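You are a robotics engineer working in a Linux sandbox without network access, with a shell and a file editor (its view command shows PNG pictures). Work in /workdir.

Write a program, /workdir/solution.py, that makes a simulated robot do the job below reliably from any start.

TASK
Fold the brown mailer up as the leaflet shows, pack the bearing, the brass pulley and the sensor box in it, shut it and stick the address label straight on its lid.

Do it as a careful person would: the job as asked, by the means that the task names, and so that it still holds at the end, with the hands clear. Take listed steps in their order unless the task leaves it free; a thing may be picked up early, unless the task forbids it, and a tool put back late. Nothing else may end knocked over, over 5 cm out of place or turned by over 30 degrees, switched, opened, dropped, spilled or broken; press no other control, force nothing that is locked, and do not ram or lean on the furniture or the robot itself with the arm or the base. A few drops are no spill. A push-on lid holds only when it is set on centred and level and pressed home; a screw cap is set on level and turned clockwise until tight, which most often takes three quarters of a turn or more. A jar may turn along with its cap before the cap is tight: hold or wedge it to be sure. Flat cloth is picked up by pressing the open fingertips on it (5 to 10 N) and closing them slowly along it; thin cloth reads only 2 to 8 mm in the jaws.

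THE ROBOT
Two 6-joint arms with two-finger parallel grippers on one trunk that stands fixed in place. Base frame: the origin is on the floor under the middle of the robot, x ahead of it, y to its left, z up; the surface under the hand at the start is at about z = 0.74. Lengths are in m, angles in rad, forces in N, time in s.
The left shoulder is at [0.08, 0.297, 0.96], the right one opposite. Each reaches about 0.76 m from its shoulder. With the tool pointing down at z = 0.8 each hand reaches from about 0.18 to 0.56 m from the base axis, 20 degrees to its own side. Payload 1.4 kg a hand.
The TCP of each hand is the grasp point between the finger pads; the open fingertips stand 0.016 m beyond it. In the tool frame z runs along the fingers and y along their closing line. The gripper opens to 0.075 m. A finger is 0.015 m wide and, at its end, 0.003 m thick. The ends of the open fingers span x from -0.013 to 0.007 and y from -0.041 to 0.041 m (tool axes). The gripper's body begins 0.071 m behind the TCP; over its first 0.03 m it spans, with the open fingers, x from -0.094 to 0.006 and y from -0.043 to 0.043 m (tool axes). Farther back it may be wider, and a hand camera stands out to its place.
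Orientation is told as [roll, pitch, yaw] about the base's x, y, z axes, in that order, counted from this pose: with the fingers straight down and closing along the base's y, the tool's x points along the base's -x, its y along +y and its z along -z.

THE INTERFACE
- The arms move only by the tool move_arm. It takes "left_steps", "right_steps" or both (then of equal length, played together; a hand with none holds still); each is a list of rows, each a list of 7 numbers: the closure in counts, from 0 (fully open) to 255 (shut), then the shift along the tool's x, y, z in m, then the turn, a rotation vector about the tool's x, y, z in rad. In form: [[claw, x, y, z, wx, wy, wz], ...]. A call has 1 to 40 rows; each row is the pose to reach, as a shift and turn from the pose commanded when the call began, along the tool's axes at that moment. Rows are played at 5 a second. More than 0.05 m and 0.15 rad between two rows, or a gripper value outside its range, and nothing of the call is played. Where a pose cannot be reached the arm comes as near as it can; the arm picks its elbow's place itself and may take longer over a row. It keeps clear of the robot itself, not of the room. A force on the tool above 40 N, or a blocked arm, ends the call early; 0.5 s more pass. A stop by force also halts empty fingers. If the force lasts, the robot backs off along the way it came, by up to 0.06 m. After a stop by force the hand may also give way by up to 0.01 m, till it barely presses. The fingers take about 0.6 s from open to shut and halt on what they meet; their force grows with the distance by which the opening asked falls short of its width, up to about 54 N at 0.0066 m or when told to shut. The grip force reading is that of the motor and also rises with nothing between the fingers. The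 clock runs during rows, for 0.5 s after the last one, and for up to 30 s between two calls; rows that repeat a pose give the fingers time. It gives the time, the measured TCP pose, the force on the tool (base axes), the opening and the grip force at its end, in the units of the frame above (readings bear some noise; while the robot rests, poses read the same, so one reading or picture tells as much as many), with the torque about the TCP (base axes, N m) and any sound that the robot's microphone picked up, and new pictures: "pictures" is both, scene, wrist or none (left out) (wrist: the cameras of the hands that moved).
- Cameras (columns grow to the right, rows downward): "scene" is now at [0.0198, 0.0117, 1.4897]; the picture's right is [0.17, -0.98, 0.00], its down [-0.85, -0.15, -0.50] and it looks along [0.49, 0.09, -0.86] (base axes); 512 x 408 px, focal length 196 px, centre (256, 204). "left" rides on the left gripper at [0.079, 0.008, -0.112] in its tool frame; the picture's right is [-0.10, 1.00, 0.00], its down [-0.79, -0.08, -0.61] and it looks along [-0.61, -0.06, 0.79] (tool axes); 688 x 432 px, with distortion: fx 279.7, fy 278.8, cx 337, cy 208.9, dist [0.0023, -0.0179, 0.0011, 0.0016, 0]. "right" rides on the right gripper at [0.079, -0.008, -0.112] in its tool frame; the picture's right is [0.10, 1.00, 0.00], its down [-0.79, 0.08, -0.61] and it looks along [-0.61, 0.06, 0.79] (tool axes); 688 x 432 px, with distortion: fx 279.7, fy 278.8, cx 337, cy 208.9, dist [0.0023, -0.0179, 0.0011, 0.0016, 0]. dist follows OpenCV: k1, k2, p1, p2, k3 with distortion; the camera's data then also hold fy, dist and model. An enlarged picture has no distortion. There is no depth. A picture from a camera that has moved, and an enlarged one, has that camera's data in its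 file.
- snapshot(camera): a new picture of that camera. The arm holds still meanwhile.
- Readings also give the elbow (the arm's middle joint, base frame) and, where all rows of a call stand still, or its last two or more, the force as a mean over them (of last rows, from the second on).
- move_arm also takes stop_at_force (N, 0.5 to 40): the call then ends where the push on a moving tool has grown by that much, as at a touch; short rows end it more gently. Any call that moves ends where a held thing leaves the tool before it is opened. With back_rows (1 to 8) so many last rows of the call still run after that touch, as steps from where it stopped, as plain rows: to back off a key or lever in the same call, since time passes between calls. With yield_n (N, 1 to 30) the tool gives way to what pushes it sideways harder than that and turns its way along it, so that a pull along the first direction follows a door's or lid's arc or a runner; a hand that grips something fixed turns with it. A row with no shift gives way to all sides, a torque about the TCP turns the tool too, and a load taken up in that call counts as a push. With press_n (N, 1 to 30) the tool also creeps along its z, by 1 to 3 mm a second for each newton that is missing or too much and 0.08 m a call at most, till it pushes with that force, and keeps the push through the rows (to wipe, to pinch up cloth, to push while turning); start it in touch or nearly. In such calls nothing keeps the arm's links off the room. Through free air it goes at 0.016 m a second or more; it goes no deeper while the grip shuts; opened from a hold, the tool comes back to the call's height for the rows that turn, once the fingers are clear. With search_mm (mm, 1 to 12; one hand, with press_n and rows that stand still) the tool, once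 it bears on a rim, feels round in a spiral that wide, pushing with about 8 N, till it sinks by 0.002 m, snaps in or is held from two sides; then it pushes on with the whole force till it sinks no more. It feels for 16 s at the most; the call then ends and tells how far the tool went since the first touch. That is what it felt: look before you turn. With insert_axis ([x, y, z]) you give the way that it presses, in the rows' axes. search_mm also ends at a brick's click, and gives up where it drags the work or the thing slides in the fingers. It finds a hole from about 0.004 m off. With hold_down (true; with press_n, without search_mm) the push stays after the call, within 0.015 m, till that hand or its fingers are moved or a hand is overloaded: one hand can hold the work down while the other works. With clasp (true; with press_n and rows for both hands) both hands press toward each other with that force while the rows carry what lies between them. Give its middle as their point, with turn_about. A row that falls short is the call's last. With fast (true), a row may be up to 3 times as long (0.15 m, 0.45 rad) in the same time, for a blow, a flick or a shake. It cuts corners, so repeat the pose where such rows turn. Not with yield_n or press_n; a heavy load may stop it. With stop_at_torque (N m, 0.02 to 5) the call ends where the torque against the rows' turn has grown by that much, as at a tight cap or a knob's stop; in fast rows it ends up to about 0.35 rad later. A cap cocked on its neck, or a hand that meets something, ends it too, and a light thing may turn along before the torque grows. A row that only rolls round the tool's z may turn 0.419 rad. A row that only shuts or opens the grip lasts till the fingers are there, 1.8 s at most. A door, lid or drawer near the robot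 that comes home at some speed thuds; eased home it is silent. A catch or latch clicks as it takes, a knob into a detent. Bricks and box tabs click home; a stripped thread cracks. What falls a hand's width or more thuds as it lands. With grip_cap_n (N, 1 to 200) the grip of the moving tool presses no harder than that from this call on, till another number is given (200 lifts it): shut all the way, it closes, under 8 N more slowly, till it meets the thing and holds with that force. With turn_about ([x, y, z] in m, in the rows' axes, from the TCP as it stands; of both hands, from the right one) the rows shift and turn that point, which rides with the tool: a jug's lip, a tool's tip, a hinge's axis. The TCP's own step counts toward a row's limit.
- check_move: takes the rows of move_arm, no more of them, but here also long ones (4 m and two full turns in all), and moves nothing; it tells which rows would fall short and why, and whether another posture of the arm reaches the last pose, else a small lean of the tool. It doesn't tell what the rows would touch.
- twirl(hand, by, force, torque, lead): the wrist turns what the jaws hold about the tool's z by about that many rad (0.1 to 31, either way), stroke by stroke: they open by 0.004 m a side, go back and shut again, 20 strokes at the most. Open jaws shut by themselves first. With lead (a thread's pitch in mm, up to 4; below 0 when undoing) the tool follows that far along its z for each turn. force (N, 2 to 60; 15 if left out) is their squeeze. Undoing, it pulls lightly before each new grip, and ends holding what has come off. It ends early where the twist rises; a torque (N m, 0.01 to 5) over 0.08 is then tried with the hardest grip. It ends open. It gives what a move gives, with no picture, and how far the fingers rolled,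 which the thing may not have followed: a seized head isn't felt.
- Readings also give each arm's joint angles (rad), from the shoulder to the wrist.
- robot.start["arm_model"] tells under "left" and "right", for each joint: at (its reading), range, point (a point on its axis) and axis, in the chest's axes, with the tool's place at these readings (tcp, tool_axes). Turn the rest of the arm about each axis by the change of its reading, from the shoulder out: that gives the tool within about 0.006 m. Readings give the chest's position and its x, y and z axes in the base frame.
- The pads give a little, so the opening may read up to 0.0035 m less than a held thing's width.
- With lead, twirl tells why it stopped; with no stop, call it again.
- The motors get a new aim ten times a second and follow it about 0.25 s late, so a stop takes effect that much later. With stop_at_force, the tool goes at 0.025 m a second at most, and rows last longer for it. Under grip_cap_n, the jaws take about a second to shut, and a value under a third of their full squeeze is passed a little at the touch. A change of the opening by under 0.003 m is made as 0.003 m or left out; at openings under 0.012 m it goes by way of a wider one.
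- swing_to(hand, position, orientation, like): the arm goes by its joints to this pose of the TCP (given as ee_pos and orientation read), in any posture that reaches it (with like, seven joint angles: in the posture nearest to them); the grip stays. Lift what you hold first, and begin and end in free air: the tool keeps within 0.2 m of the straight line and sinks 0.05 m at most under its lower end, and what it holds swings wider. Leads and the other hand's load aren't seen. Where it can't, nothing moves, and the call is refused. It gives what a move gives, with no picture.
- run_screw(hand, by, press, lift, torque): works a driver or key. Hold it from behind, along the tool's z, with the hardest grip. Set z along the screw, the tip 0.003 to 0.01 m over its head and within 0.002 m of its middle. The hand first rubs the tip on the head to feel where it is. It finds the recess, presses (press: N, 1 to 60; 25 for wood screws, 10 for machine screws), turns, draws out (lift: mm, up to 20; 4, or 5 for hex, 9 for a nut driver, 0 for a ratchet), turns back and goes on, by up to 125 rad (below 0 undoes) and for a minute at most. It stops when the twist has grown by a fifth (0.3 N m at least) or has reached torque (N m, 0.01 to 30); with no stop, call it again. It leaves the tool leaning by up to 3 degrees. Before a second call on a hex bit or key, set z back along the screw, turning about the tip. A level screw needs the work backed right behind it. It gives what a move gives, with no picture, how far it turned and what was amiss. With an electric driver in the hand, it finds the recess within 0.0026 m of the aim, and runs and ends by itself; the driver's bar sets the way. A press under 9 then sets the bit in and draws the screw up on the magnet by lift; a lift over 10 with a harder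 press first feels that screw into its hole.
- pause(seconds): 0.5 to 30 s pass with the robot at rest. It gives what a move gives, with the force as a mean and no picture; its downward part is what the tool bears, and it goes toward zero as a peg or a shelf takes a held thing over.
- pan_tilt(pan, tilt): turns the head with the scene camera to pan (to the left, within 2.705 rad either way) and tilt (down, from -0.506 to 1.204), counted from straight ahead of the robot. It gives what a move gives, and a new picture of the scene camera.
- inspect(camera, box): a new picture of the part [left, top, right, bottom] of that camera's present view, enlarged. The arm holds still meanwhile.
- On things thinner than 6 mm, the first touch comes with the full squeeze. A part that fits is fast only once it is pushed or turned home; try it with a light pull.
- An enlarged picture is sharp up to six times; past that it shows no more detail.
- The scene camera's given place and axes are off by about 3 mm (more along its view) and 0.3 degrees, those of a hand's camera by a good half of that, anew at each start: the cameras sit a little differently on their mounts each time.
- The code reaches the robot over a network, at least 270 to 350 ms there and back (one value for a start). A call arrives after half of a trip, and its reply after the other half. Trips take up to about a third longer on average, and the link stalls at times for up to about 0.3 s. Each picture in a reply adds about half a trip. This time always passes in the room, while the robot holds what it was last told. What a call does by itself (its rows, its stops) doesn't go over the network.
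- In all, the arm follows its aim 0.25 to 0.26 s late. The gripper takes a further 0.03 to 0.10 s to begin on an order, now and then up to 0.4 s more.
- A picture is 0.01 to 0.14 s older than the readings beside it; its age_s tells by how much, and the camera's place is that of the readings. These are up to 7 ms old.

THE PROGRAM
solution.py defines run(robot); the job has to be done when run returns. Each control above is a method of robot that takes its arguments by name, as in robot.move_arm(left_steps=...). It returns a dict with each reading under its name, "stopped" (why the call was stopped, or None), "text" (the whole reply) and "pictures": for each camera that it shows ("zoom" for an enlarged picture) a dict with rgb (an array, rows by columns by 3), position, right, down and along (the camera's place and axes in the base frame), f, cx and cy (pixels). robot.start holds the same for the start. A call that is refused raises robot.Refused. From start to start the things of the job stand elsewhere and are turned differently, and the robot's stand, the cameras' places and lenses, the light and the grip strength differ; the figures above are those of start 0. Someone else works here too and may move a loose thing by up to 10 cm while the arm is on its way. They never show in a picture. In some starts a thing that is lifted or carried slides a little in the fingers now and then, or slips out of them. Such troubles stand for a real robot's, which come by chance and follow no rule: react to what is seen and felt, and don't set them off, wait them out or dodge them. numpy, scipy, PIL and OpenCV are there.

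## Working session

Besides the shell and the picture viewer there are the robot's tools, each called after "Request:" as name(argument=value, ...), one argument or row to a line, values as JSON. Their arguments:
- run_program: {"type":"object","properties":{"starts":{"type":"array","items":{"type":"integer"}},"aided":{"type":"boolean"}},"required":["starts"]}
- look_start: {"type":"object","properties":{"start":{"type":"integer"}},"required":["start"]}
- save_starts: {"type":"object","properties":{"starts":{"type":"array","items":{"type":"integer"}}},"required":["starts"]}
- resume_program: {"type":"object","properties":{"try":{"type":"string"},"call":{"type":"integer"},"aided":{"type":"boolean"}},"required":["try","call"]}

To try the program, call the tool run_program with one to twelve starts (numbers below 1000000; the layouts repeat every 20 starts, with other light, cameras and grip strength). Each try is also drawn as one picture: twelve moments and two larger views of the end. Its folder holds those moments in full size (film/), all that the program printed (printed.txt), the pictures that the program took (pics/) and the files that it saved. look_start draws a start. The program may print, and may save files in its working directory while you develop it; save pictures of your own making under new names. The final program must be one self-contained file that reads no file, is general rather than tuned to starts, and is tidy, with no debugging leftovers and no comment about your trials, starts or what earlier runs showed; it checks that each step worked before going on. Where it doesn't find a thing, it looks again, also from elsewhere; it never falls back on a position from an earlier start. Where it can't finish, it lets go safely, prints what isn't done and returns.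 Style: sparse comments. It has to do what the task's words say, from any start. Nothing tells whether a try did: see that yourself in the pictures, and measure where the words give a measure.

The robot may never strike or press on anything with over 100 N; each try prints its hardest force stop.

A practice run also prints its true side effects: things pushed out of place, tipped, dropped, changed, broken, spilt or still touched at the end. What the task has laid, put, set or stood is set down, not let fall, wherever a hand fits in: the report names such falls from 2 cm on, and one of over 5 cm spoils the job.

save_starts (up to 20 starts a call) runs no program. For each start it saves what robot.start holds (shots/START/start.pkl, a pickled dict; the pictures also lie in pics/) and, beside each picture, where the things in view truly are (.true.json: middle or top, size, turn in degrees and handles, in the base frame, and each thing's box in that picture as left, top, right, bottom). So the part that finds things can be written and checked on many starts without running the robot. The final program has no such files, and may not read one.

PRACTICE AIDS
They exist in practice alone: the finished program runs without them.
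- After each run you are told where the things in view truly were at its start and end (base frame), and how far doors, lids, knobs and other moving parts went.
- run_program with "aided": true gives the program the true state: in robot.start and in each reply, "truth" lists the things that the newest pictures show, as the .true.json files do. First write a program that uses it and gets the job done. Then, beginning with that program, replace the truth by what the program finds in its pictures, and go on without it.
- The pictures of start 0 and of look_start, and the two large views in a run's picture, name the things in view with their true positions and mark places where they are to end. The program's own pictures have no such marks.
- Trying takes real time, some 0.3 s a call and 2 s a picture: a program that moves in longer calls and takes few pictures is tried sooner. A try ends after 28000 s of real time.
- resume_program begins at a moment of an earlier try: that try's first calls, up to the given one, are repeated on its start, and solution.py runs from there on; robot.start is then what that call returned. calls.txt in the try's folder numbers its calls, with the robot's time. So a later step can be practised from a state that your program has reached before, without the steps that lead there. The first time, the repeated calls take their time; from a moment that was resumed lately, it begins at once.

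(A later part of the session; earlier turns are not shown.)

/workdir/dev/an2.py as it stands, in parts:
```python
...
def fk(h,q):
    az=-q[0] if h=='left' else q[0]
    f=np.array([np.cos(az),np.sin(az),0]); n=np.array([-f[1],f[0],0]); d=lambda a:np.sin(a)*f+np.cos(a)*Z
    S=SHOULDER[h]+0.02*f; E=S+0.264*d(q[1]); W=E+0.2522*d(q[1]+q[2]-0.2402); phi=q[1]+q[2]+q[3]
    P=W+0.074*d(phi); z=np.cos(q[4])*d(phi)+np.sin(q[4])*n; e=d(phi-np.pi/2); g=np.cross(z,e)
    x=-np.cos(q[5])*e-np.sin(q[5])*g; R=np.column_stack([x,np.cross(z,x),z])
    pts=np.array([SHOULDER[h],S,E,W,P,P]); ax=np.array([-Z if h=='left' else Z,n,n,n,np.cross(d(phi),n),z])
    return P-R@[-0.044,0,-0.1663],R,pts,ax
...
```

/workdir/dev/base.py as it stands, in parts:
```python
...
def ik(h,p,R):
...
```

```bash
cd /workdir; cat > /tmp/a.py <<'E'
import sys; sys.path.insert(0,'/workdir/dev')
from an2 import *
res=pickle.load(open('dev/cal.pkl','rb'))
for run in ('runs/014_start15',):
  for h in ('left','right'):
    for x in res[run]:
        if x['h']!=h: continue
        q=ik(h,x['p'],x['R'])[0]; qc=ik(h,*x['cmd'])[0]; qt=ik(h,x['tp'],x['tR'])[0]
        print(h[0],x['tag'][:16].ljust(16),np.round((x['p']-x['cmd'][0])*1000,1),'lag',np.round(np.degrees(q-qc),1),'hid',np.round(np.degrees(qt-q),1),'F',np.round(x['F']))
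E
python3 /tmp/a.py; cat runs/014_start15/calls.txt | head -30 | cut -c1-150
```

```text
l free             [-0.7 -0.4  0.8] lag [-0.2 -0.3  0.4 -0.3 -0.8  0.3] hid [ 0.9  0.8 -1.5  0.6  1.9 -0.3] F [-6.  6. -2.]
l free             [ 0.5 -2.5  3.5] lag [-0.1 -0.  -0.7  0.4 -0.8  0.2] hid [ 0.7  0.7 -1.2  0.7  1.9 -0.1] F [ 0. -1.  1.]
l free             [-1.7 -0.3 -4.7] lag [-0.1  0.8 -0.3  0.1 -0.7  0.2] hid [ 0.8  1.  -1.5  0.6  1.9 -0.3] F [-2.  2. -2.]
l free             [-2.1  1.1 -2.8] lag [ 0.   0.2  0.4 -0.1 -0.  -0.2] hid [ 1.  -0.3  0.4 -0.3  1.8 -0.2] F [-5.  2. -1.]
l free             [0.  1.7 2.3] lag [-0.2 -1.   1.3 -0.7 -0.1 -0.1] hid [ 0.6 -0.3  0.9 -0.6  2.  -0. ] F [-5.  7. -1.]
l free             [-0.2 -0.7 -2. ] lag [ 0.2  0.5 -0.5  0.3  0.2  0.1] hid [ 0.6 -0.1  0.   0.6  1.9  0.9] F [ 3. -2.  0.]
l free             [-0.9 -1.2  1.4] lag [ 0.  -0.3  0.2 -0.2 -0.5  0.4] hid [ 1.1  0.6 -0.7  0.6  2.1  0.1] F [-5.  4. -1.]
l free             [-0.4  0.6 -0.4] lag [ 0.1 -0.1  0.1  0.1  0.4 -0.1] hid [ 1.1 -0.6  0.   0.4  2.3 -0.3] F [ 0. -1.  0.]
l free             [-0.7  0.6  1.5] lag [ 0.  -0.7  0.9 -0.6  0.   0.1] hid [ 0.4  0.3 -0.5  0.   1.7  0.2] F [-5.  5. -1.]
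l free             [0.  0.5 1.6] lag [ 0.1 -0.7  0.7 -0.4  0.5 -0.4] hid [ 0.7  0.6 -1.1  0.1  1.6 -0. ] F [-4.  2.  0.]
l free             [-0.2  0.4 -1.5] lag [-0.2  0.2  0.1 -0.1 -0.4  0.2] hid [ 0.8  0.5 -0.8  0.5  2.  -0.3] F [ 2. -3. -0.]
l load(0, 0, -8)   [ 1.7 -1.5  9.8] lag [-0.2 -1.  -0.5  1.1 -0.5  0.2] hid [ 0.8  0.4 -0.8  0.6  2.  -0.3] F [0. 1. 5.]
l load(0, 0, -25)  [ 1.3 -1.7 26.1] lag [-0.1 -3.1 -0.8  3.4 -0.5  0.1] hid [ 0.7  0.2 -0.7  0.7  2.  -0.3] F [-2.  2. 11.]
l load(0, 0, -60)  [ 1.  -2.3 59. ] lag [-0.4 -6.8 -1.6  8.5 -1.5  0.5] hid [ 0.5 -0.2 -0.4  0.5  1.9 -0.2] F [-4.  6. 24.]
l load(0, 12, -60) [  2.9 -11.7  59.3] lag [-0.1 -6.4 -2.7  8.1 -2.7  0. ] hid [ 1.  -0.1 -0.6  0.7  1.9 -0.4] F [ 0.  0. 22.]
l load(0, 30, -60) [  3.3 -27.7  59. ] lag [ 0.6 -6.5 -2.7  5.8 -5.2 -0.7] hid [ 0.9 -0.2 -0.4  0.6  1.6 -0.3] F [-1. -1. 24.]
l load(0, 0, -60)  [ 1.1 -2.2 59.1] lag [-1.  -6.3 -2.3  9.1 -3.1  1.1] hid [ 0.5 -0.1 -0.6  0.7  1.8 -0.2] F [-3.  5. 25.]
l load(0, -30, -60 [ 0.  24.  59.3] lag [-1.7 -6.3 -1.6 12.4  1.2  1.8] hid [ 0.3  0.3 -1.   1.   2.2 -0. ] F [-3.  8. 23.]
l load(0, 0, -60)  [ 1.1 -2.7 59.3] lag [-0.1 -6.5 -2.4  9.3 -0.9  0.4] hid [ 0.6  0.  -0.8  0.8  1.9 -0.2] F [ 2.  2. 24.]
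l load(25, 0, -60) [-20.   -0.6  59.2] lag [ 0.5 -6.1 -1.5 11.7 -3.4  0.2] hid [ 0.9 -0.  -0.7  0.8  1.6 -0.2] F [-5.  4. 21.]
l load(0, 0, -60)  [ 1.4 -2.6 59.3] lag [-0.8 -6.5 -2.2  9.  -2.7  1.3] hid [ 0.5 -0.1 -0.6  0.7  1.8 -0.1] F [ 1.  3. 25.]
l load(-25, 0, -60 [23.5 -3.4 59.5] lag [-1.6 -6.9 -2.9  6.6  0.2  2.1] hid [ 0.4 -0.1 -0.6  0.7  2.3 -0.1] F [ 3.  4. 25.]
l load(0, 0, 20)   [0.4 0.9 2.7] lag [-0.  -0.7  0.6 -0.2  0.2  0.3] hid [ 1.   0.4 -0.7  0.4  2.1 -0.4] F [-2.  1. -0.]
r free             [-1.6  1.2  1. ] lag [-0.  -0.3  0.4 -0.2  0.8  0.1] hid [ 1.3 -1.4  2.  -2.2 -1.4 -1.4] F [-5. -4. -0.]
r free             [-1.   1.4  1.9] lag [-0.1 -0.3  0.1  0.   0.8  0. ] hid [ 1.3 -1.2  1.9 -2.1 -1.4 -1.4] F [-4. -3.  1.]
r free             [-2.9  1.4 -5.1] lag [ 0.1  0.5  0.4 -0.4  0.7  0.1] hid [ 1.1 -1.3  2.  -2.3 -1.4 -1.5] F [-1. -1. -1.]
r free             [-0.1  1.2 -1.4] lag [ 0.1  0.7 -0.7  0.5 -0.   0.4] hid [ 1.4 -1.6  2.2 -2.3 -1.7 -1.2] F [2. 2. 0.]
r free             [ 1.  -0.6  1.2] lag [-0.2 -0.1 -0.1  0.1  0.2  0.2] hid [ 1.2 -1.2  1.8 -2.2 -1.7 -1.4] F [-4. -5. -1.]
r free             [-0.6  0.1 -1.3] lag [ 0.2  0.3 -0.3  0.4 -0.2 -0.1] hid [ 1.4 -1.1  1.2 -1.3 -2.1 -2.1] F [-3. -1. -0.]
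r free             [-1.2 -0.3  2.3] lag [-0.  -0.8  0.8 -0.5  0.3 -0.2] hid [ 1.3 -1.2  1.7 -1.7 -1.5 -1.7] F [ 0. -1.  0.]
r free             [2.5 0.7 2.8] lag [ 0.  -0.3 -0.2 -0.1 -0.2  0.2] hid [ 1.  -1.8  2.  -2.1 -1.6 -1.9] F [-4.  0.  1.]
r free             [ 0.7 -0.4  2.2] lag [-0.1 -0.7  0.6 -0.4  0.1 -0.4] hid [ 1.  -1.2  2.1 -2.3 -1.  -1.2] F [-6. -6. -1.]
r free             [-1.3  0.7 -1.7] lag [ 0.2  0.4 -0.3  0.3 -0.1 -0.3] hid [ 1.1 -1.1  1.3 -1.6 -1.2 -1.7] F [-2. -1. -0.]
r free             [0. 0. 0.] lag [ 0.1 -0.1  0.1 -0.1 -0.4  0.1] hid [ 1.2 -1.7  2.5 -2.8 -1.4 -1.3] F [-5. -3.  0.]
r free             [ 0.3 -0.5 -1.6] lag [-0.1  0.4 -0.2  0.1  0.2 -0.3] hid [ 1.1 -1.   1.5 -1.7 -1.4 -1.4] F [ 4.  3. -2.]
r load(0, 0, -8)   [1.  0.7 9.5] lag [-0.1 -1.2 -0.2  1.1  0.3 -0.3] hid [ 1.1 -1.1  1.7 -1.9 -1.6 -1.3] F [0. 0. 6.]
r load(0, 0, -25)  [ 1.   0.7 25.7] lag [-0.1 -3.4 -0.5  3.5  0.3 -0.2] hid [ 1.1 -1.2  1.6 -1.9 -1.5 -1.3] F [-4. -4. 11.]
r load(0, 0, -60)  [ 1.   1.  59.5] lag [-0.3 -7.2 -2.   9.9  0.8 -0.5] hid [ 1.  -1.3  1.6 -1.7 -1.4 -1.4] F [-4. -6. 27.]
r load(0, 12, -60) [ 0.8 -9.6 59.4] lag [-1.3 -6.9 -2.1 11.3  0.5 -1.5] hid [ 0.8 -1.3  1.6 -1.7 -1.5 -1.5] F [-2. -6. 27.]
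r load(0, 30, -60) [  0.  -25.5  59.4] lag [-1.8 -6.8 -1.6 13.  -2.1 -2. ] hid [ 0.7 -1.3  1.7 -1.7 -1.7 -1.7] F [-2. -7. 26.]
r load(0, 0, -60)  [ 1.5  1.3 59.5] lag [-0.2 -6.7 -3.  10.9  0.7 -0.6] hid [ 1.  -1.3  1.6 -1.6 -1.4 -1.4] F [-0. -2. 26.]
r load(0, -30, -60 [ 3.  26.7 59.1] lag [ 0.6 -6.9 -2.9  7.4  5.5  0.6] hid [ 1.4 -1.4  1.7 -1.9 -1.2 -1.2] F [-2.  1. 26.]
r load(0, 0, -60)  [ 1.1  0.8 59.5] lag [-1.1 -7.2 -1.8  9.6  2.9 -1.3] hid [ 0.9 -1.4  1.6 -1.7 -1.3 -1.5] F [-2. -5. 27.]
r load(25, 0, -60) [-20.4  -0.4  60. ] lag [ 0.3 -6.5 -1.6 12.9  3.4 -0.2] hid [ 1.2 -1.4  1.8 -1.7 -1.2 -1.5] F [-6. -4. 25.]
r load(0, 0, -60)  [ 1.6  0.9 59.4] lag [-1.1 -6.7 -2.6 10.3  2.8 -1.6] hid [ 0.9 -1.3  1.6 -1.7 -1.3 -1.5] F [ 2. -3. 26.]
r load(-25, 0, -60 [23.2  1.3 59.3] lag [-1.6 -7.5 -2.9  7.5 -0.5 -2.1] hid [ 0.8 -1.3  1.5 -1.7 -1.7 -1.6] F [ 2. -5. 30.]
r load(0, 0, 20)   [-0.1 -1.7 -1.5] lag [ 0.  -0.   0.4 -0.4 -0.5 -0.2] hid [ 1.3 -1.   1.7 -2.  -1.6 -1.4] F [-1. -0. -0.]
1 1.5 s swing_to
2 3.5 s swing_to
3 4.9 s pan_tilt
4 5.4 s inspect
5 9.1 s move_arm
6 10.5 s move_arm
7 11.8 s move_arm
8 14.5 s move_arm
9 16.6 s move_arm
10 18.9 s move_arm
11 21.5 s move_arm
12 23.9 s move_arm
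13 26.6 s move_arm
14 28.9 s move_arm
15 30.5 s move_arm
16 32.3 s move_arm
17 33.8 s move_arm
18 35.6 s move_arm
19 36.8 s move_arm
20 38.3 s move_arm
21 39.8 s move_arm
22 41.3 s move_arm
23 42.8 s move_arm
24 44.2 s move_arm
25 45.7 s move_arm
26 47.2 s move_arm
27 49.5 s move_arm
28 53.4 s move_arm
29 56.6 s move_arm
30 58.1 s move_arm
```

```bash
cd /workdir; cat > /tmp/a.py <<'E'
import sys; sys.path.insert(0,'/workdir/dev')
from an2 import *
res=pickle.load(open('dev/cal.pkl','rb'))
for run in res:
  for h in ('left','right'):
    T=[];L=[];fr=[]
    for x in res[run]:
        if x['h']!=h: continue
        q=ik(h,x['p'],x['R'])[0]; qc=ik(h,*x['cmd'])[0]
        p,R,pts,ax=fk(h,q)
        tau=(np.cross(ax,p-pts)@np.array(x['F']))+ax@np.array(x['M'])
        T.append(tau);L.append(q-qc);fr.append(x['tag']=='free')
    T=np.array(T);L=np.array(L);fr=np.array(fr)
    o=[np.polyfit(L[:,j],T[:,j],1) for j in range(6)]
    print(run,h,'K',np.round([a[0] for a in o],1),'c',np.round([a[1] for a in o],2),'res',np.round([np.std(T[:,j]-np.polyval(o[j],L[:,j])) for j in range(6)],2),'free max',np.round(abs(T[fr]).max(0),2))
E
python3 /tmp/a.py
```

```text
runs/014_start1 left K [73.5 78.7 84.9 10.3 10.1  9.8] c [-0.17  0.14  0.13  0.11  0.05  0.05] res [0.28 0.82 0.95 0.85 0.14 0.09] free max [0.49 1.02 1.99 1.61 0.19 0.25]
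runs/014_start1 right K [61.5 79.9 89.9  8.2 11.1  8.6] c [-0.21  0.51  0.32  0.34 -0.02 -0.04] res [0.27 0.84 0.79 0.72 0.15 0.11] free max [0.51 1.32 2.22 1.46 0.19 0.22]
runs/014_start21 left K [66.5 81.2 84.1  9.5 11.  10.4] c [-0.16  0.26  0.38  0.2   0.06  0.04] res [0.28 0.82 0.81 0.79 0.16 0.12] free max [0.48 1.06 2.23 1.8  0.15 0.28]
runs/014_start21 right K [64.5 78.8 73.   7.6 11.6  8.4] c [ 0.03  0.17  0.14  0.33 -0.01 -0.02] res [0.32 0.95 0.95 0.88 0.13 0.12] free max [0.69 1.05 2.51 2.26 0.14 0.33]
runs/014_start15 left K [66.7 82.5 99.   6.8 12.1 10. ] c [0.05 0.65 0.47 0.63 0.01 0.01] res [0.33 1.03 0.73 0.82 0.14 0.13] free max [0.7  1.56 2.64 1.99 0.19 0.33]
runs/014_start15 right K [65.7 78.1 94.   8.  11.4  8. ] c [ 0.08  0.37  0.62  0.59  0.05 -0.03] res [0.3  0.79 0.89 0.73 0.15 0.1 ] free max [0.86 1.37 2.4  1.8  0.25 0.3 ]
```

```bash
cd /workdir; mkdir -p src; cat > src/a_core.py <<'E'
import cv2
import numpy as np
from scipy.optimize import least_squares
from scipy.spatial.transform import Rotation

X, Y, Z = np.eye(3)
MM = 0.001
DEG = np.pi / 180
TABLE = 0.74
HANDS = ('left', 'right')
SIDE = {'left': 1, 'right': -1}
OTHER = {'left': 'right', 'right': 'left'}


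class Failed(Exception):
    pass


# ---------------------------------------------------------------- geometry

DOWN = np.diag([-1.0, 1.0, -1.0])


def rot(v):
    return Rotation.from_rotvec(v).as_matrix()


def rotvec(R):
    return Rotation.from_matrix(R).as_rotvec()


def unit(v):
    return np.asarray(v, float) / np.linalg.norm(v)


def wrap(a, period=2 * np.pi):
    return (a + period / 2) % period - period / 2


def heading(a):
    return np.array([np.cos(a), np.sin(a), 0.0])


def tool(yaw=0.0, lean=None, by=0.0):
    """Fingers down and turned by yaw, then the hand's body leant toward `lean`."""
    R = rot(Z * yaw) @ DOWN
    return R if lean is None else rot(np.cross(Z, unit(lean)) * by) @ R


# ---------------------------------------------------------------- arm model

TIP = 0.016
OPEN = 0.075
WRIST = np.array([-0.044, 0.0, -0.1663 - TIP])
UPPER, FORE, CRANK, HAND = 0.264, 0.2522, 0.2402, 0.074
LIMITS = np.array([[-2.58, 3.02], [-1.536, 2.059], [0.035, 3.054],
                   [-1.536, 1.536], [-1.536, 1.536], [-2.059, 2.059]])
STIFFNESS = np.array([70.0, 75.0, 65.0, 10.0, 10.0, 10.0])


def shoulder(h):
    return np.array([0.06, 0.3 * SIDE[h], 0.96])


def forward(h, q):
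    """Fingertip place, tool axes, and each joint's point and axis."""
    f = heading(-SIDE[h] * q[0])
    n = np.array([-f[1], f[0], 0.0])

    def link(a):
        return np.sin(a) * f + np.cos(a) * Z

    pitch = q[1] + q[2] + q[3]
    s = shoulder(h) + 0.02 * f
    e = s + UPPER * link(q[1])
    w = e + FORE * link(q[1] + q[2] - CRANK)
    p = w + HAND * link(pitch)
    z = np.cos(q[4]) * link(pitch) + np.sin(q[4]) * n
    a = link(pitch - np.pi / 2)
    x = -np.cos(q[5]) * a - np.sin(q[5]) * np.cross(z, a)
    R = np.column_stack([x, np.cross(z, x), z])
    return p - R @ WRIST, R, np.array([shoulder(h), s, e, w, p, p]), np.array([-SIDE[h] * Z, n, n, n, a, z])


def inverse(h, p, R):
    """Joint angles and their least margin to a limit (negative: out of reach)."""
    w = p + R @ WRIST - shoulder(h)
    az = np.arctan2(w[1], w[0])
    f = heading(az)
    z = R[:, 2]
    pitch = np.arctan2(z @ f, z[2]) % (2 * np.pi)
    e = np.sin(pitch) * Z - np.cos(pitch) * f
    a = w @ f - 0.02 - HAND * np.sin(pitch), w[2] - HAND * np.cos(pitch)
    d = np.hypot(*a)
    bend = np.arccos(np.clip((d * d - UPPER ** 2 - FORE ** 2) / (2 * UPPER * FORE), -1, 1))
    lift = np.arctan2(*a) - np.arctan2(FORE * np.sin(bend), UPPER + FORE * np.cos(bend))
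    q = np.array([-SIDE[h] * az, lift, bend + CRANK, pitch - lift - bend - CRANK,
                  np.arcsin(np.clip(z[1] * f[0] - z[0] * f[1], -1, 1)),
                  np.arctan2(R[:, 1] @ e, -R[:, 0] @ e)])
    return q, min((q - LIMITS[:, 0]).min(), (LIMITS[:, 1] - q).min(), 8 * (UPPER + FORE - d))


class Aim:
    """Where the point between the fingertips is to be, with the opening and the push to exert."""

    def __init__(self, p, R, gap, push=(0, 0, 0), twist=(0, 0, 0)):
        self.p, self.R, self.gap = np.array(p, float), R, gap
        self.push, self.twist = np.array(push, float), np.array(twist, float)

    def but(self, shift=0.0, **new):
        a = Aim(**{**vars(self), **new})
        a.p = a.p + shift
        return a

    def toward(self, b, t):
        def mix(u, v):
            return u + (v - u) * t
        return Aim(mix(self.p, b.p), self.R @ rot(rotvec(self.R.T @ b.R) * t), mix(self.gap, b.gap),
                   mix(self.push, b.push), mix(self.twist, b.twist))


class Arms:
    """Moves the soft arms in true coordinates, allowing for joint errors and joint springs."""

    def __init__(self, robot):
        self.robot = robot
        self.reply = robot.start
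        self.offset = {h: np.zeros(6) for h in HANDS}
        self.trim = {h: np.zeros(6) for h in HANDS}
        self.sent, self.aim = {}, {}
        for h in HANDS:
            self.resync(h, self.gap(h))

    def read(self, h):
        R = Rotation.from_euler('xyz', self.reply[h + '_orientation']).as_matrix() @ DOWN
        return np.array(self.reply[h + '_ee_pos']) + TIP * R[:, 2], R

    def joints(self, h):
        return inverse(h, *self.read(h))[0]

    def pose(self, h):
        return forward(h, self.joints(h) + self.offset[h])[:2]

    def gap(self, h):
        return self.reply[h + '_finger_gap']

    def force(self, h):
        return np.array(self.reply[h + '_ft_force'])

    def resync(self, h, gap):
        self.sent[h] = self.read(h)
        self.aim[h] = Aim(*self.pose(h), gap)
        self.trim[h] = np.zeros(6)

    def command(self, h, a):
        q = inverse(h, a.p, a.R)[0]
        _, _, points, axes = forward(h, q)
        load = np.cross(axes, a.p - points) @ a.push + axes @ a.twist
        q = q - self.offset[h] + self.trim[h] + load / STIFFNESS
        p, R = forward(h, np.clip(q, LIMITS[:, 0] + 0.01, LIMITS[:, 1] - 0.01))[:2]
        return p, R

    def swing(self, h, a):
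        self.trim[h] = np.zeros(6)
        p, R = self.command(h, a)
        self.reply = self.robot.swing_to(hand=h, position=(p - TIP * R[:, 2]).tolist(),
                                         orientation=Rotation.from_matrix(R @ DOWN).as_euler('xyz').tolist())
        self.sent[h], self.aim[h] = (p, R), a.but(gap=self.aim[h].gap)

    def rows(self, h, way, step, turn):
        out, a, was = [], self.aim[h], self.sent[h]
        for b in way:
            now = self.command(h, b)
            n = max(np.linalg.norm(b.p - a.p) / step, np.linalg.norm(now[0] - was[0]) / 0.04,
                    np.linalg.norm(rotvec(was[1].T @ now[1])) / turn)
            n = max(1, int(np.ceil(n - 1e-6)))
            for k in range(1, n + 1):
                c = a.toward(b, k / n)
                now = self.command(h, c)
                spin = rotvec(was[1].T @ now[1])
                far = np.linalg.norm(now[0] - was[0]) + TIP * np.linalg.norm(spin)
                m = int(max(far / 0.048, np.linalg.norm(spin) / 0.145)) + 1
                out += [(c, was[0] + (now[0] - was[0]) * j / m, was[1] @ rot(spin * j / m)) for j in range(1, m + 1)]
                was = now
            a = b
        return out

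    def go(self, ways, step=0.035, turn=0.135, pictures='none', **options):
        """Plays a list of aims for each hand given; tells whether all of it was reached."""
        rows = {h: self.rows(h, way, step, turn) for h, way in ways.items()}
        n = max(map(len, rows.values()))
        for r in rows.values():
            r += r[-1:] * (n - len(r))
        for i in range(0, n, 40):
            steps = {}
            for h, r in rows.items():
                p, R = self.sent[h]
                steps[h + '_steps'] = [
                    [int(round(255 * np.clip(1 - a.gap / OPEN, 0, 1)))]
                    + (R.T @ (q - TIP * Q[:, 2] - p) + TIP * Z).tolist() + rotvec(R.T @ Q).tolist()
                    for a, q, Q in r[i:i + 40]]
            self.reply = self.robot.move_arm(pictures=pictures if i + 40 >= n else 'none', **steps, **options)
            short = [line for line in self.reply['text'].split('\n') if 'short by' in line]
            for h, r in rows.items():
                a, q, Q = r[i:i + 40][-1]
                self.aim[h], self.sent[h] = a, (q, Q)
                if self.reply['stopped'] or any(line.startswith(h) for line in short):
                    self.resync(h, a.gap)
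            if short or self.reply['stopped']:
                print('!!', self.reply['stopped'], [l[:5] + l[56:220] for l in short])  #DBG
                return False
        return True

    def settle(self, *hands, within=1.2 * MM, tries=2, **options):
        """Trims away the lag that friction leaves in free air."""
        for _ in range(tries):
            off = [h for h in hands if np.linalg.norm(self.pose(h)[0] - self.aim[h].p) > within]
            if not off:
                return
            for h in off:
                a = self.aim[h]
                lag = inverse(h, a.p, a.R)[0] - self.offset[h] - self.joints(h)
                self.trim[h] = np.clip(self.trim[h] + lag, -0.025, 0.025)
            self.go({h: [self.aim[h]] for h in off}, **options)
E
cat > src/x_dbg.py <<'E'


import sys, time, pickle
sys.stdout = open('log.txt', 'w', buffering=1)
np.set_printoptions(linewidth=200, suppress=True)
T0 = time.time()
TRUTH = {}


def show(A, h, tag=''):
    p, R = A.pose(h); a = A.aim[h]
    print('[%.0f/%.0f]' % (A.reply['time_s'], time.time() - T0), tag, h[0], np.round(p * 1000), 'err', np.round((p - a.p) * 1000, 1),
          'rot', np.round(rotvec(R @ a.R.T) / DEG, 1), 'F', np.round(A.force(h)), 'gap %.1f' % (A.gap(h) * 1000))


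def angles(r):
    ab = lambda n: ''.join(w[0] for w in n.replace('brown mailer ', '').split()) if n != 'brown mailer lid' else 'lid'
    o = ' '.join('%s=%d' % (ab(t['name']), round(t['now'])) for t in r.get('truth', []) if 'now' in t)
    for t in r.get('truth', []):
        if t['name'] == 'brown mailer': o += ' | %s yaw %s tilt %s' % (t['centre'], t['yaw'], t['tilt'])
    if 'click' in r['text']: o += ' CLICK'
    return o


def truepose(r):
    m = [t for t in r['truth'] if t['name'] == 'brown mailer'][0]
    a0 = m['yaw'] * DEG
    d = [wrap(np.arctan2(t['axis'][1], t['axis'][0]) - a0, np.pi / 2) for t in r['truth'] if 'axis' in t and abs(t['axis'][2]) < 0.05]
    d = [x for x in d if abs(x) < 0.03]
    return np.array(m['centre'][:2] + [0.74]), a0 + (np.mean(d) if d else 0)


def peek(A, P, half=50, tag=''):
    if 'sp' not in TRUTH: TRUTH['sp'] = A.robot.snapshot(camera='scene')['pictures']['scene']
    p = TRUTH['sp']; d = P - np.array(p['position']); z = d @ p['along']
    c = np.array([p['cx'] + p['f'] * (d @ p['right']) / z, p['cy'] + p['f'] * (d @ p['down']) / z])
    b = half * 408 / 512
    r = A.robot.inspect(camera='scene', box=[int(c[0] - half), int(c[1] - b), int(c[0] + half), int(c[1] + b)])
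    print('   ', tag, angles(r))
    return r
E
cat > /tmp/t.py <<'E'
exec(open('/workdir/src/a_core.py').read())
import sys; sys.path.insert(0,'/workdir/dev')
import an2
for h in HANDS:
    for k in range(3):
        q=np.array([0.5,0.8,1.3,0.9,0.3,-0.5])+np.random.randn(6)*0.2
        p,R,pts,ax=forward(h,q); print(np.abs(inverse(h,p,R)[0]-q).max(), np.abs(p-TIP*R[:,2]-an2.fk(h,q)[0]).max(),end=' ')
        J=np.array([(forward(h,q+np.eye(6)[j]*1e-6)[0]-p)/1e-6 for j in range(6)]); W=np.array([rotvec(forward(h,q+np.eye(6)[j]*1e-6)[1]@R.T)/1e-6 for j in range(6)])
        print(np.abs(J-np.cross(ax,p-pts)).max(),np.abs(W-ax).max(1).round(3))
print(tool(0,Y,0.5)[:,2])
E
python3 /tmp/t.py
```

```text
8.881784197001252e-16 1.1102230246251565e-16 1.733854127494716e-07 [0. 0. 0. 0. 0. 0.]
5.551115123125783e-16 0.0 1.658692529438177e-07 [0. 0. 0. 0. 0. 0.]
4.440892098500626e-16 1.1102230246251565e-16 2.247054652071423e-07 [0. 0. 0. 0. 0. 0.]
1.5543122344752192e-15 5.551115123125783e-17 1.7645270919408595e-07 [0. 0. 0. 0. 0. 0.]
8.881784197001252e-16 1.1102230246251565e-16 2.506405081259544e-07 [0. 0. 0. 0. 0. 0.]
8.881784197001252e-16 0.0 1.9418395191816984e-07 [0. 0. 0. 0. 0. 0.]
[ 0.         -0.47942554 -0.87758256]
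```

```bash
cd /workdir; cat > src/b_see.py <<'E'


# ---------------------------------------------------------------- cameras

class View:
    """A picture and the camera that took it."""

    def __init__(self, picture):
        self.rgb = np.asarray(picture['rgb'])
        self.at = np.array(picture['position'], float)
        self.R = Rotation.from_matrix(np.column_stack([picture[k] for k in ('right', 'down', 'along')])).as_matrix()
        self.f = np.array([picture['f'], picture.get('fy') or picture['f']])
        self.c = np.array([picture['cx'], picture['cy']]) - 0.5
        self.dist = picture.get('dist')
        self.size = np.array(self.rgb.shape[1::-1])
        im = cv2.GaussianBlur(self.rgb.astype(np.float32), (0, 0), 0.7)
        self.brown = np.clip(8 * (im[..., 0] - im[..., 2]) / (im[..., 0] + im[..., 2] + 40), -1, 1)

    def pixel(self, P, at=None, R=None):
        v = (P - (self.at if at is None else at)) @ (self.R if R is None else R)
        z = np.maximum(v[..., 2], 1e-3)
        x, y = v[..., 0] / z, v[..., 1] / z
        if self.dist is not None:
            k1, k2, p1, p2, k3 = self.dist
            r = np.minimum(x * x + y * y, 2.6)
            g = 1 + r * (k1 + r * (k2 + r * k3))
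            x, y = x * g + 2 * p1 * x * y + p2 * (r + 2 * x * x), y * g + p1 * (r + 2 * y * y) + 2 * p2 * x * y
        return np.stack([x, y], -1) * self.f + self.c

    def inside(self, q, margin=0):
        return ((q > margin) & (q < self.size - 1 - margin)).all(-1)


def sample(image, q):
    m = np.clip(q, -1e4, 1e4).astype(np.float32).reshape(len(q), -1, 2)
    return cv2.remap(image, m, None, cv2.INTER_LINEAR).reshape(q.shape[:-1] + image.shape[2:])


def edge_pixels(view, P, T, N, at=None, R=None):
    """Edge points in the picture, with the picture's outward normal at each."""
    q = view.pixel(P, at, R)
    t = view.pixel(P + T * MM, at, R) - q
    n = np.stack([t[:, 1], -t[:, 0]], 1) / (np.linalg.norm(t, axis=1)[:, None] + 1e-9)
    return q, n * np.sign((n * (view.pixel(P + N * MM, at, R) - q)).sum(1))[:, None]


def seek_edges(view, q, n, reach):
    """Where card gives way to background along each normal."""
    d = np.arange(-reach - 2, reach + 2.01, 0.5)
    s = sample(view.brown, q[:, None] + n[:, None] * d[None, :, None])
    sharp = np.maximum(s[:, 2:-6] - s[:, 6:-2], 0)
    k = (s[:, :-8] - s[:, 8:] + sharp).argmax(1)
    i, d = np.arange(len(k)), d[4:-4]
    found = (s[i, k] > 0.15) & (s[i, k + 8] < -0.15) & view.inside(q, reach + 3)
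    w = sharp ** 2 * (abs(d[None] - d[k][:, None]) <= 2)
    return q + n * ((w * d).sum(1) / (w.sum(1) + 1e-9))[:, None], found


def robust_step(f, x, prior, scale):
    r = f(x)
    J = np.stack([(f(x + e * 1e-5) - r) / 1e-5 for e in np.eye(len(x))], 1)
    w = 1 / (1 + (r / scale) ** 2)
    H = J.T @ (J * w[:, None]) + np.diag(prior)
    return x - np.linalg.solve(H, J.T @ (w * r)), r, H


# ---------------------------------------------------------------- the blank

CARD = 2.6 * MM
HALF_OUTLINE = [(0, -95), (7.5, -98.5), (11.5, -105.7), (86, -105.7), (86, -103.6), (107.5, -102.3), (133.3, -87.5),
                (133.3, -59.5), (129.5, -55.2), (130, -53.7), (143, -53.7), (143, -49.5), (200.5, -46.2),
                (200.5, -11), (200.5, 11), (200.5, 46.2), (143, 49.3), (143, 53.5), (130, 53.5), (129.5, 55.2),
                (133.3, 59.5), (133.3, 87.5), (107.5, 102), (86, 103.3), (80.5, 107.5), (92.8, 112.9),
                (100.8, 119.5), (110.5, 131.5), (122, 150.9), (122, 183), (79, 199), (78.3, 205.3), (73, 206.5),
                (73, 231), (71.2, 239.5), (65.7, 247.4), (58, 251.7), (50, 253.2), (0, 253.2)]
OUTLINE = np.array(HALF_OUTLINE + [(-u, v) for u, v in HALF_OUTLINE[-2:0:-1]]) * MM


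class Box:
    """The mailer's place: u runs to its right, v toward its lid, from the middle of its base."""

    def __init__(self, centre, yaw):
        self.centre, self.yaw = np.array([centre[0], centre[1], TABLE]), yaw
        self.R = rot(Z * yaw)
        self.u, self.v = self.R[:, 0], self.R[:, 1]

    def at(self, u, v, z=0.0):
        return self.centre + self.R @ np.array([u, v, z]) * MM


def flat_edges(box, step=0.006):
    P, T = [], []
    for a, b in zip(OUTLINE, np.roll(OUTLINE, -1, 0)):
        length = np.linalg.norm(b - a)
        if length > 0.009 and not (abs(a[0]) > 0.2 and max(abs(a[1]), abs(b[1])) < 0.012):
            n = max(1, int(length / step))
            t = (b - a) / length
            P += [[*(a + t * (0.003 + (length - 0.006) * (k + 0.5) / n)), 0.0024] for k in range(n)]
            T += [[*t, 0]] * n
    T = np.array(T) @ box.R.T
    return box.centre + np.array(P) @ box.R.T, T, np.cross(T, Z)


def place_camera(view, box, span=7):
    """The camera's true place, from the outline of the flat blank."""
    P, T, N = flat_edges(box)

    def match(R):
        q, n = edge_pixels(view, P, T, N, R=R)
        return (sample(view.brown, q - 5 * n) - sample(view.brown, q + 5 * n)).sum()

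    turns = np.arange(-span, span + 0.1)
    R = max((view.R @ rot(np.array([a, b, c]) * DEG) for a in turns for b in turns for c in (-3, 0, 3)), key=match)
    x = np.zeros(6)
    for reach in (12, 10, 8, 6, 4, 3, 3):
        q, n = edge_pixels(view, P, T, N, view.at + x[:3], rot(x[3:]) @ R)
        seen, ok = seek_edges(view, q, n, reach)
        if ok.sum() < 25:
            return None

        def miss(x):
            return ((view.pixel(P[ok], view.at + x[:3], rot(x[3:]) @ R) - seen[ok]) * n[ok]).sum(1)

        for _ in range(3):
            x, r, H = robust_step(miss, x, [1e3] * 3 + [10] * 3, reach / 5)
    if np.median(abs(r)) > 0.45:
        return None
    return view.at + x[:3], rot(x[3:]) @ R, np.linalg.inv(H)


class Calibration:
    """Fits one arm's joint errors and its camera's seat to the places found for that camera."""

    def __init__(self, h):
        self.h, self.shots, self.x = h, [], np.zeros(12)

    def camera(self, q, place, axes, x):
        p, R = forward(self.h, q + x[:6])[:2]
        return p + R @ (place + x[6:9]), R @ rot(x[9:]) @ axes

    def mount(self, arms, view):
        p, R = arms.read(self.h)
        return arms.joints(self.h), R.T @ (view.at - p), R.T @ view.R

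    def correct(self, arms, view):
        view.at, view.R = self.camera(*self.mount(arms, view), self.x)
        return view

    def add(self, arms, view, box):
        mount = self.mount(arms, view)
        fit = place_camera(self.correct(arms, view), box, 3 if self.shots else 7)
        if fit is None:
            return False
        spread = fit[2] * 0.1 + np.diag([0.001 ** 2] * 3 + [0.0035 ** 2] * 3)
        self.shots.append((mount, fit[0], fit[1], np.linalg.cholesky(np.linalg.inv(spread)).T))

        def miss(x):
            out = [x / ([0.05] * 6 + [0.0015] * 3 + [0.003] * 3)]
            for m, at, R, weight in self.shots:
                p, Q = self.camera(*m, x)
                out.append(weight @ np.r_[p - at, rotvec(Q @ R.T)])
            return np.concatenate(out)

        self.x = least_squares(miss, self.x, loss='soft_l1', f_scale=2.0).x
        arms.offset[self.h] = self.x[:6].copy()
        return True
E
cat > src/e1.py <<'E'


PARK = {h: Aim([0.25, 0.5 * SIDE[h], 0.99], DOWN, OPEN) for h in HANDS}


def calibrate(A, box):
    cal = {h: Calibration(h) for h in HANDS}
    mid = box.at(0, 50)
    x = np.clip(mid[0], 0.33, 0.40); y = np.clip(mid[1], -0.08, 0.08)
    poses = [((0, .10, .10), -20), ((0, .13, .07), -70), ((-.03, .11, .12), -45)]
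    for k, (d, yaw) in enumerate(poses):
        A.go({h: [Aim(np.array([x + d[0], y + d[1] * SIDE[h], TABLE + d[2]]), tool(yaw * DEG * SIDE[h], Y * SIDE[h], 0.15 if k != 1 else 0), OPEN)] for h in HANDS}, step=0.045, pictures='wrist')
        for h in HANDS:
            ok = cal[h].add(A, View(A.reply['pictures'][h]), box)
            print(h, ok, np.round(cal[h].x[:6] / DEG, 2), np.round(cal[h].x[6:9] * 1000, 1))
    for h in HANDS:
        A.aim[h] = Aim(*A.pose(h), OPEN)
    return cal


def square(h, p, closing, R_lean=np.eye(3)):
    """Vertical tool closing along the given line, in the better of its two turns."""
    a = np.arctan2(closing[1], closing[0]) - np.pi / 2
    return max((R_lean @ tool(a + k * np.pi) for k in (0, 1)), key=lambda R: min(0.5, inverse(h, p, R)[1]) - 0.01 * abs(inverse(h, p, R)[0][5]))


def edge_roll(A, h, hinge, out, L, theta=0.0, roll=38 * DEG, press=18.0, squeeze=10, tag=''):
    reach = L * np.cos(theta) + CARD * np.sin(theta)
    b = OPEN - 5 * MM - reach
    B = hinge - out * b + Z * CARD
    ax = np.cross(out, Z)
    R = square(h, B, out)
    d = L * np.sin(theta)
    def aim(alpha, gap, span, push):
        Q = rot(ax * alpha)
        n = Q @ out
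        F = -Z * push
        return Aim(B + n * span / 2, Q @ R, gap, F, np.cross(-n * span / 2, F) * (alpha > 0))
    a0 = aim(-2 * DEG, OPEN, OPEN, 0)
    A.go({h: [a0.but(Z * 0.06), a0.but(Z * 0.008)]}); A.settle(h); show(A, h, 'over')
    A.go({h: [aim(-2 * DEG, OPEN, OPEN, 10)] * 2}); show(A, h, 'down')
    A.go({h: [aim(-2 * DEG, OPEN - 0.02, OPEN - 5 * MM, 8)] * 4}, grip_cap_n=squeeze); show(A, h, 'closed')
    way = []
    for alpha in np.linspace(0, roll, 9)[1:]:
        th = np.linspace(0, 2.5, 500)
        e = np.array([b + L * np.cos(th), L * np.sin(th)])
        k = np.argmax(e[1] * np.cos(alpha) - e[0] * np.sin(alpha) >= d)
        span = e[0, k] * np.cos(alpha) + e[1, k] * np.sin(alpha)
        way.append(aim(alpha, span - 0.012, span, press))
    A.go({h: way}, grip_cap_n=squeeze); show(A, h, 'rolled, expect %d gap %d' % (th[k] / DEG, span * 1000))
    peek(A, hinge, tag=tag)
    last = aim(roll, OPEN, OPEN, 0)
    A.go({h: [aim(roll, OPEN, OPEN, press / 2), aim(roll, OPEN, OPEN, press / 2), last.but(Z * 0.02), last.but(Z * 0.06)]}, grip_cap_n=200)
    return peek(A, hinge, tag='free')


def now(r, name):
    return [t['now'] for t in r['truth'] if t['name'] == 'brown mailer ' + name][0] * DEG


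def run(robot):
    A = Arms(robot)
    box = Box(*truepose(robot.start))
    robot.pan_tilt(pan=0, tilt=1.1)
    cal = calibrate(A, box)
    print(box.centre, box.yaw / DEG)
    w = 'left' if box.centre[1] > -0.03 else 'right'; o = OTHER[w]; s = SIDE[w]
    A.go({o: [Aim([0.3, -0.3 * s, 0.9], tool(0), OPEN)]})
    hinge = box.at(-45 * s, -51.5); out = -box.v
    r = edge_roll(A, w, hinge, out, 54.2 * MM)
    r = edge_roll(A, w, hinge, out, 54.2 * MM, now(r, 'front wall'))
    r = edge_roll(A, w, hinge, out, 54.2 * MM, now(r, 'front wall'))
    # two hands
    box = Box(*truepose(r))
    hinge = box.at(-55 * s, -51.5, 1.3); out = -box.v
    hp = box.at(55 * s, 18, 2.6)
    hold = Aim(hp, square(o, hp, box.u, rot(np.cross(Z, box.u * s) * 0.0)), 0.03)
    hold = Aim(hp, tool(-s * 0 * DEG, box.u * s, 25 * DEG), 0.0)
    R = tool(0, out * 0.8 - box.u * s * 0.6, 40 * DEG)
    def arc(th, r=0.042):
        th = th * DEG
        return Aim(hinge + r * (out * np.cos(th) + Z * np.sin(th)) + 0.004 * (out * np.sin(th) - Z * np.cos(th)), R, 0.0)
    st = Aim(hinge + out * 0.07 + Z * 0.015, R, 0.0)
    A.go({o: [hold.but(Z * 0.06), hold, hold.but(push=-Z * 22)], w: [st.but(Z * 0.08), st]})
    show(A, o, 'hold'); show(A, w, 'start')
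    for top in (110, 140, 160, 180):
        way = [arc(t) for t in range(30 if top == 110 else 50, top + 1, 10)]
        for k, a in enumerate(way):
            t = (top - 10 * (len(way) - 1 - k)) * DEG
            a.push = (-out * np.sin(t) + Z * np.cos(t)) * (5 if t < 3 else 15) * (k > 1)
        A.go({w: way + way[-1:]}); show(A, w, 'top %d' % top); peek(A, hinge)
        A.go({w: [a.but(push=[0, 0, 0]) for a in way[::-2]] + [arc(45)]}); peek(A, hinge, tag='rest')
    A.go({h: [A.aim[h].but(Z * 0.08, push=[0, 0, 0])] for h in HANDS}); peek(A, hinge, tag='end')
E
cat src/a_core.py src/b_see.py src/x_dbg.py src/e1.py > solution.py; python3 -c "import ast;ast.parse(open('solution.py').read())"
```

```text
(no output)
```

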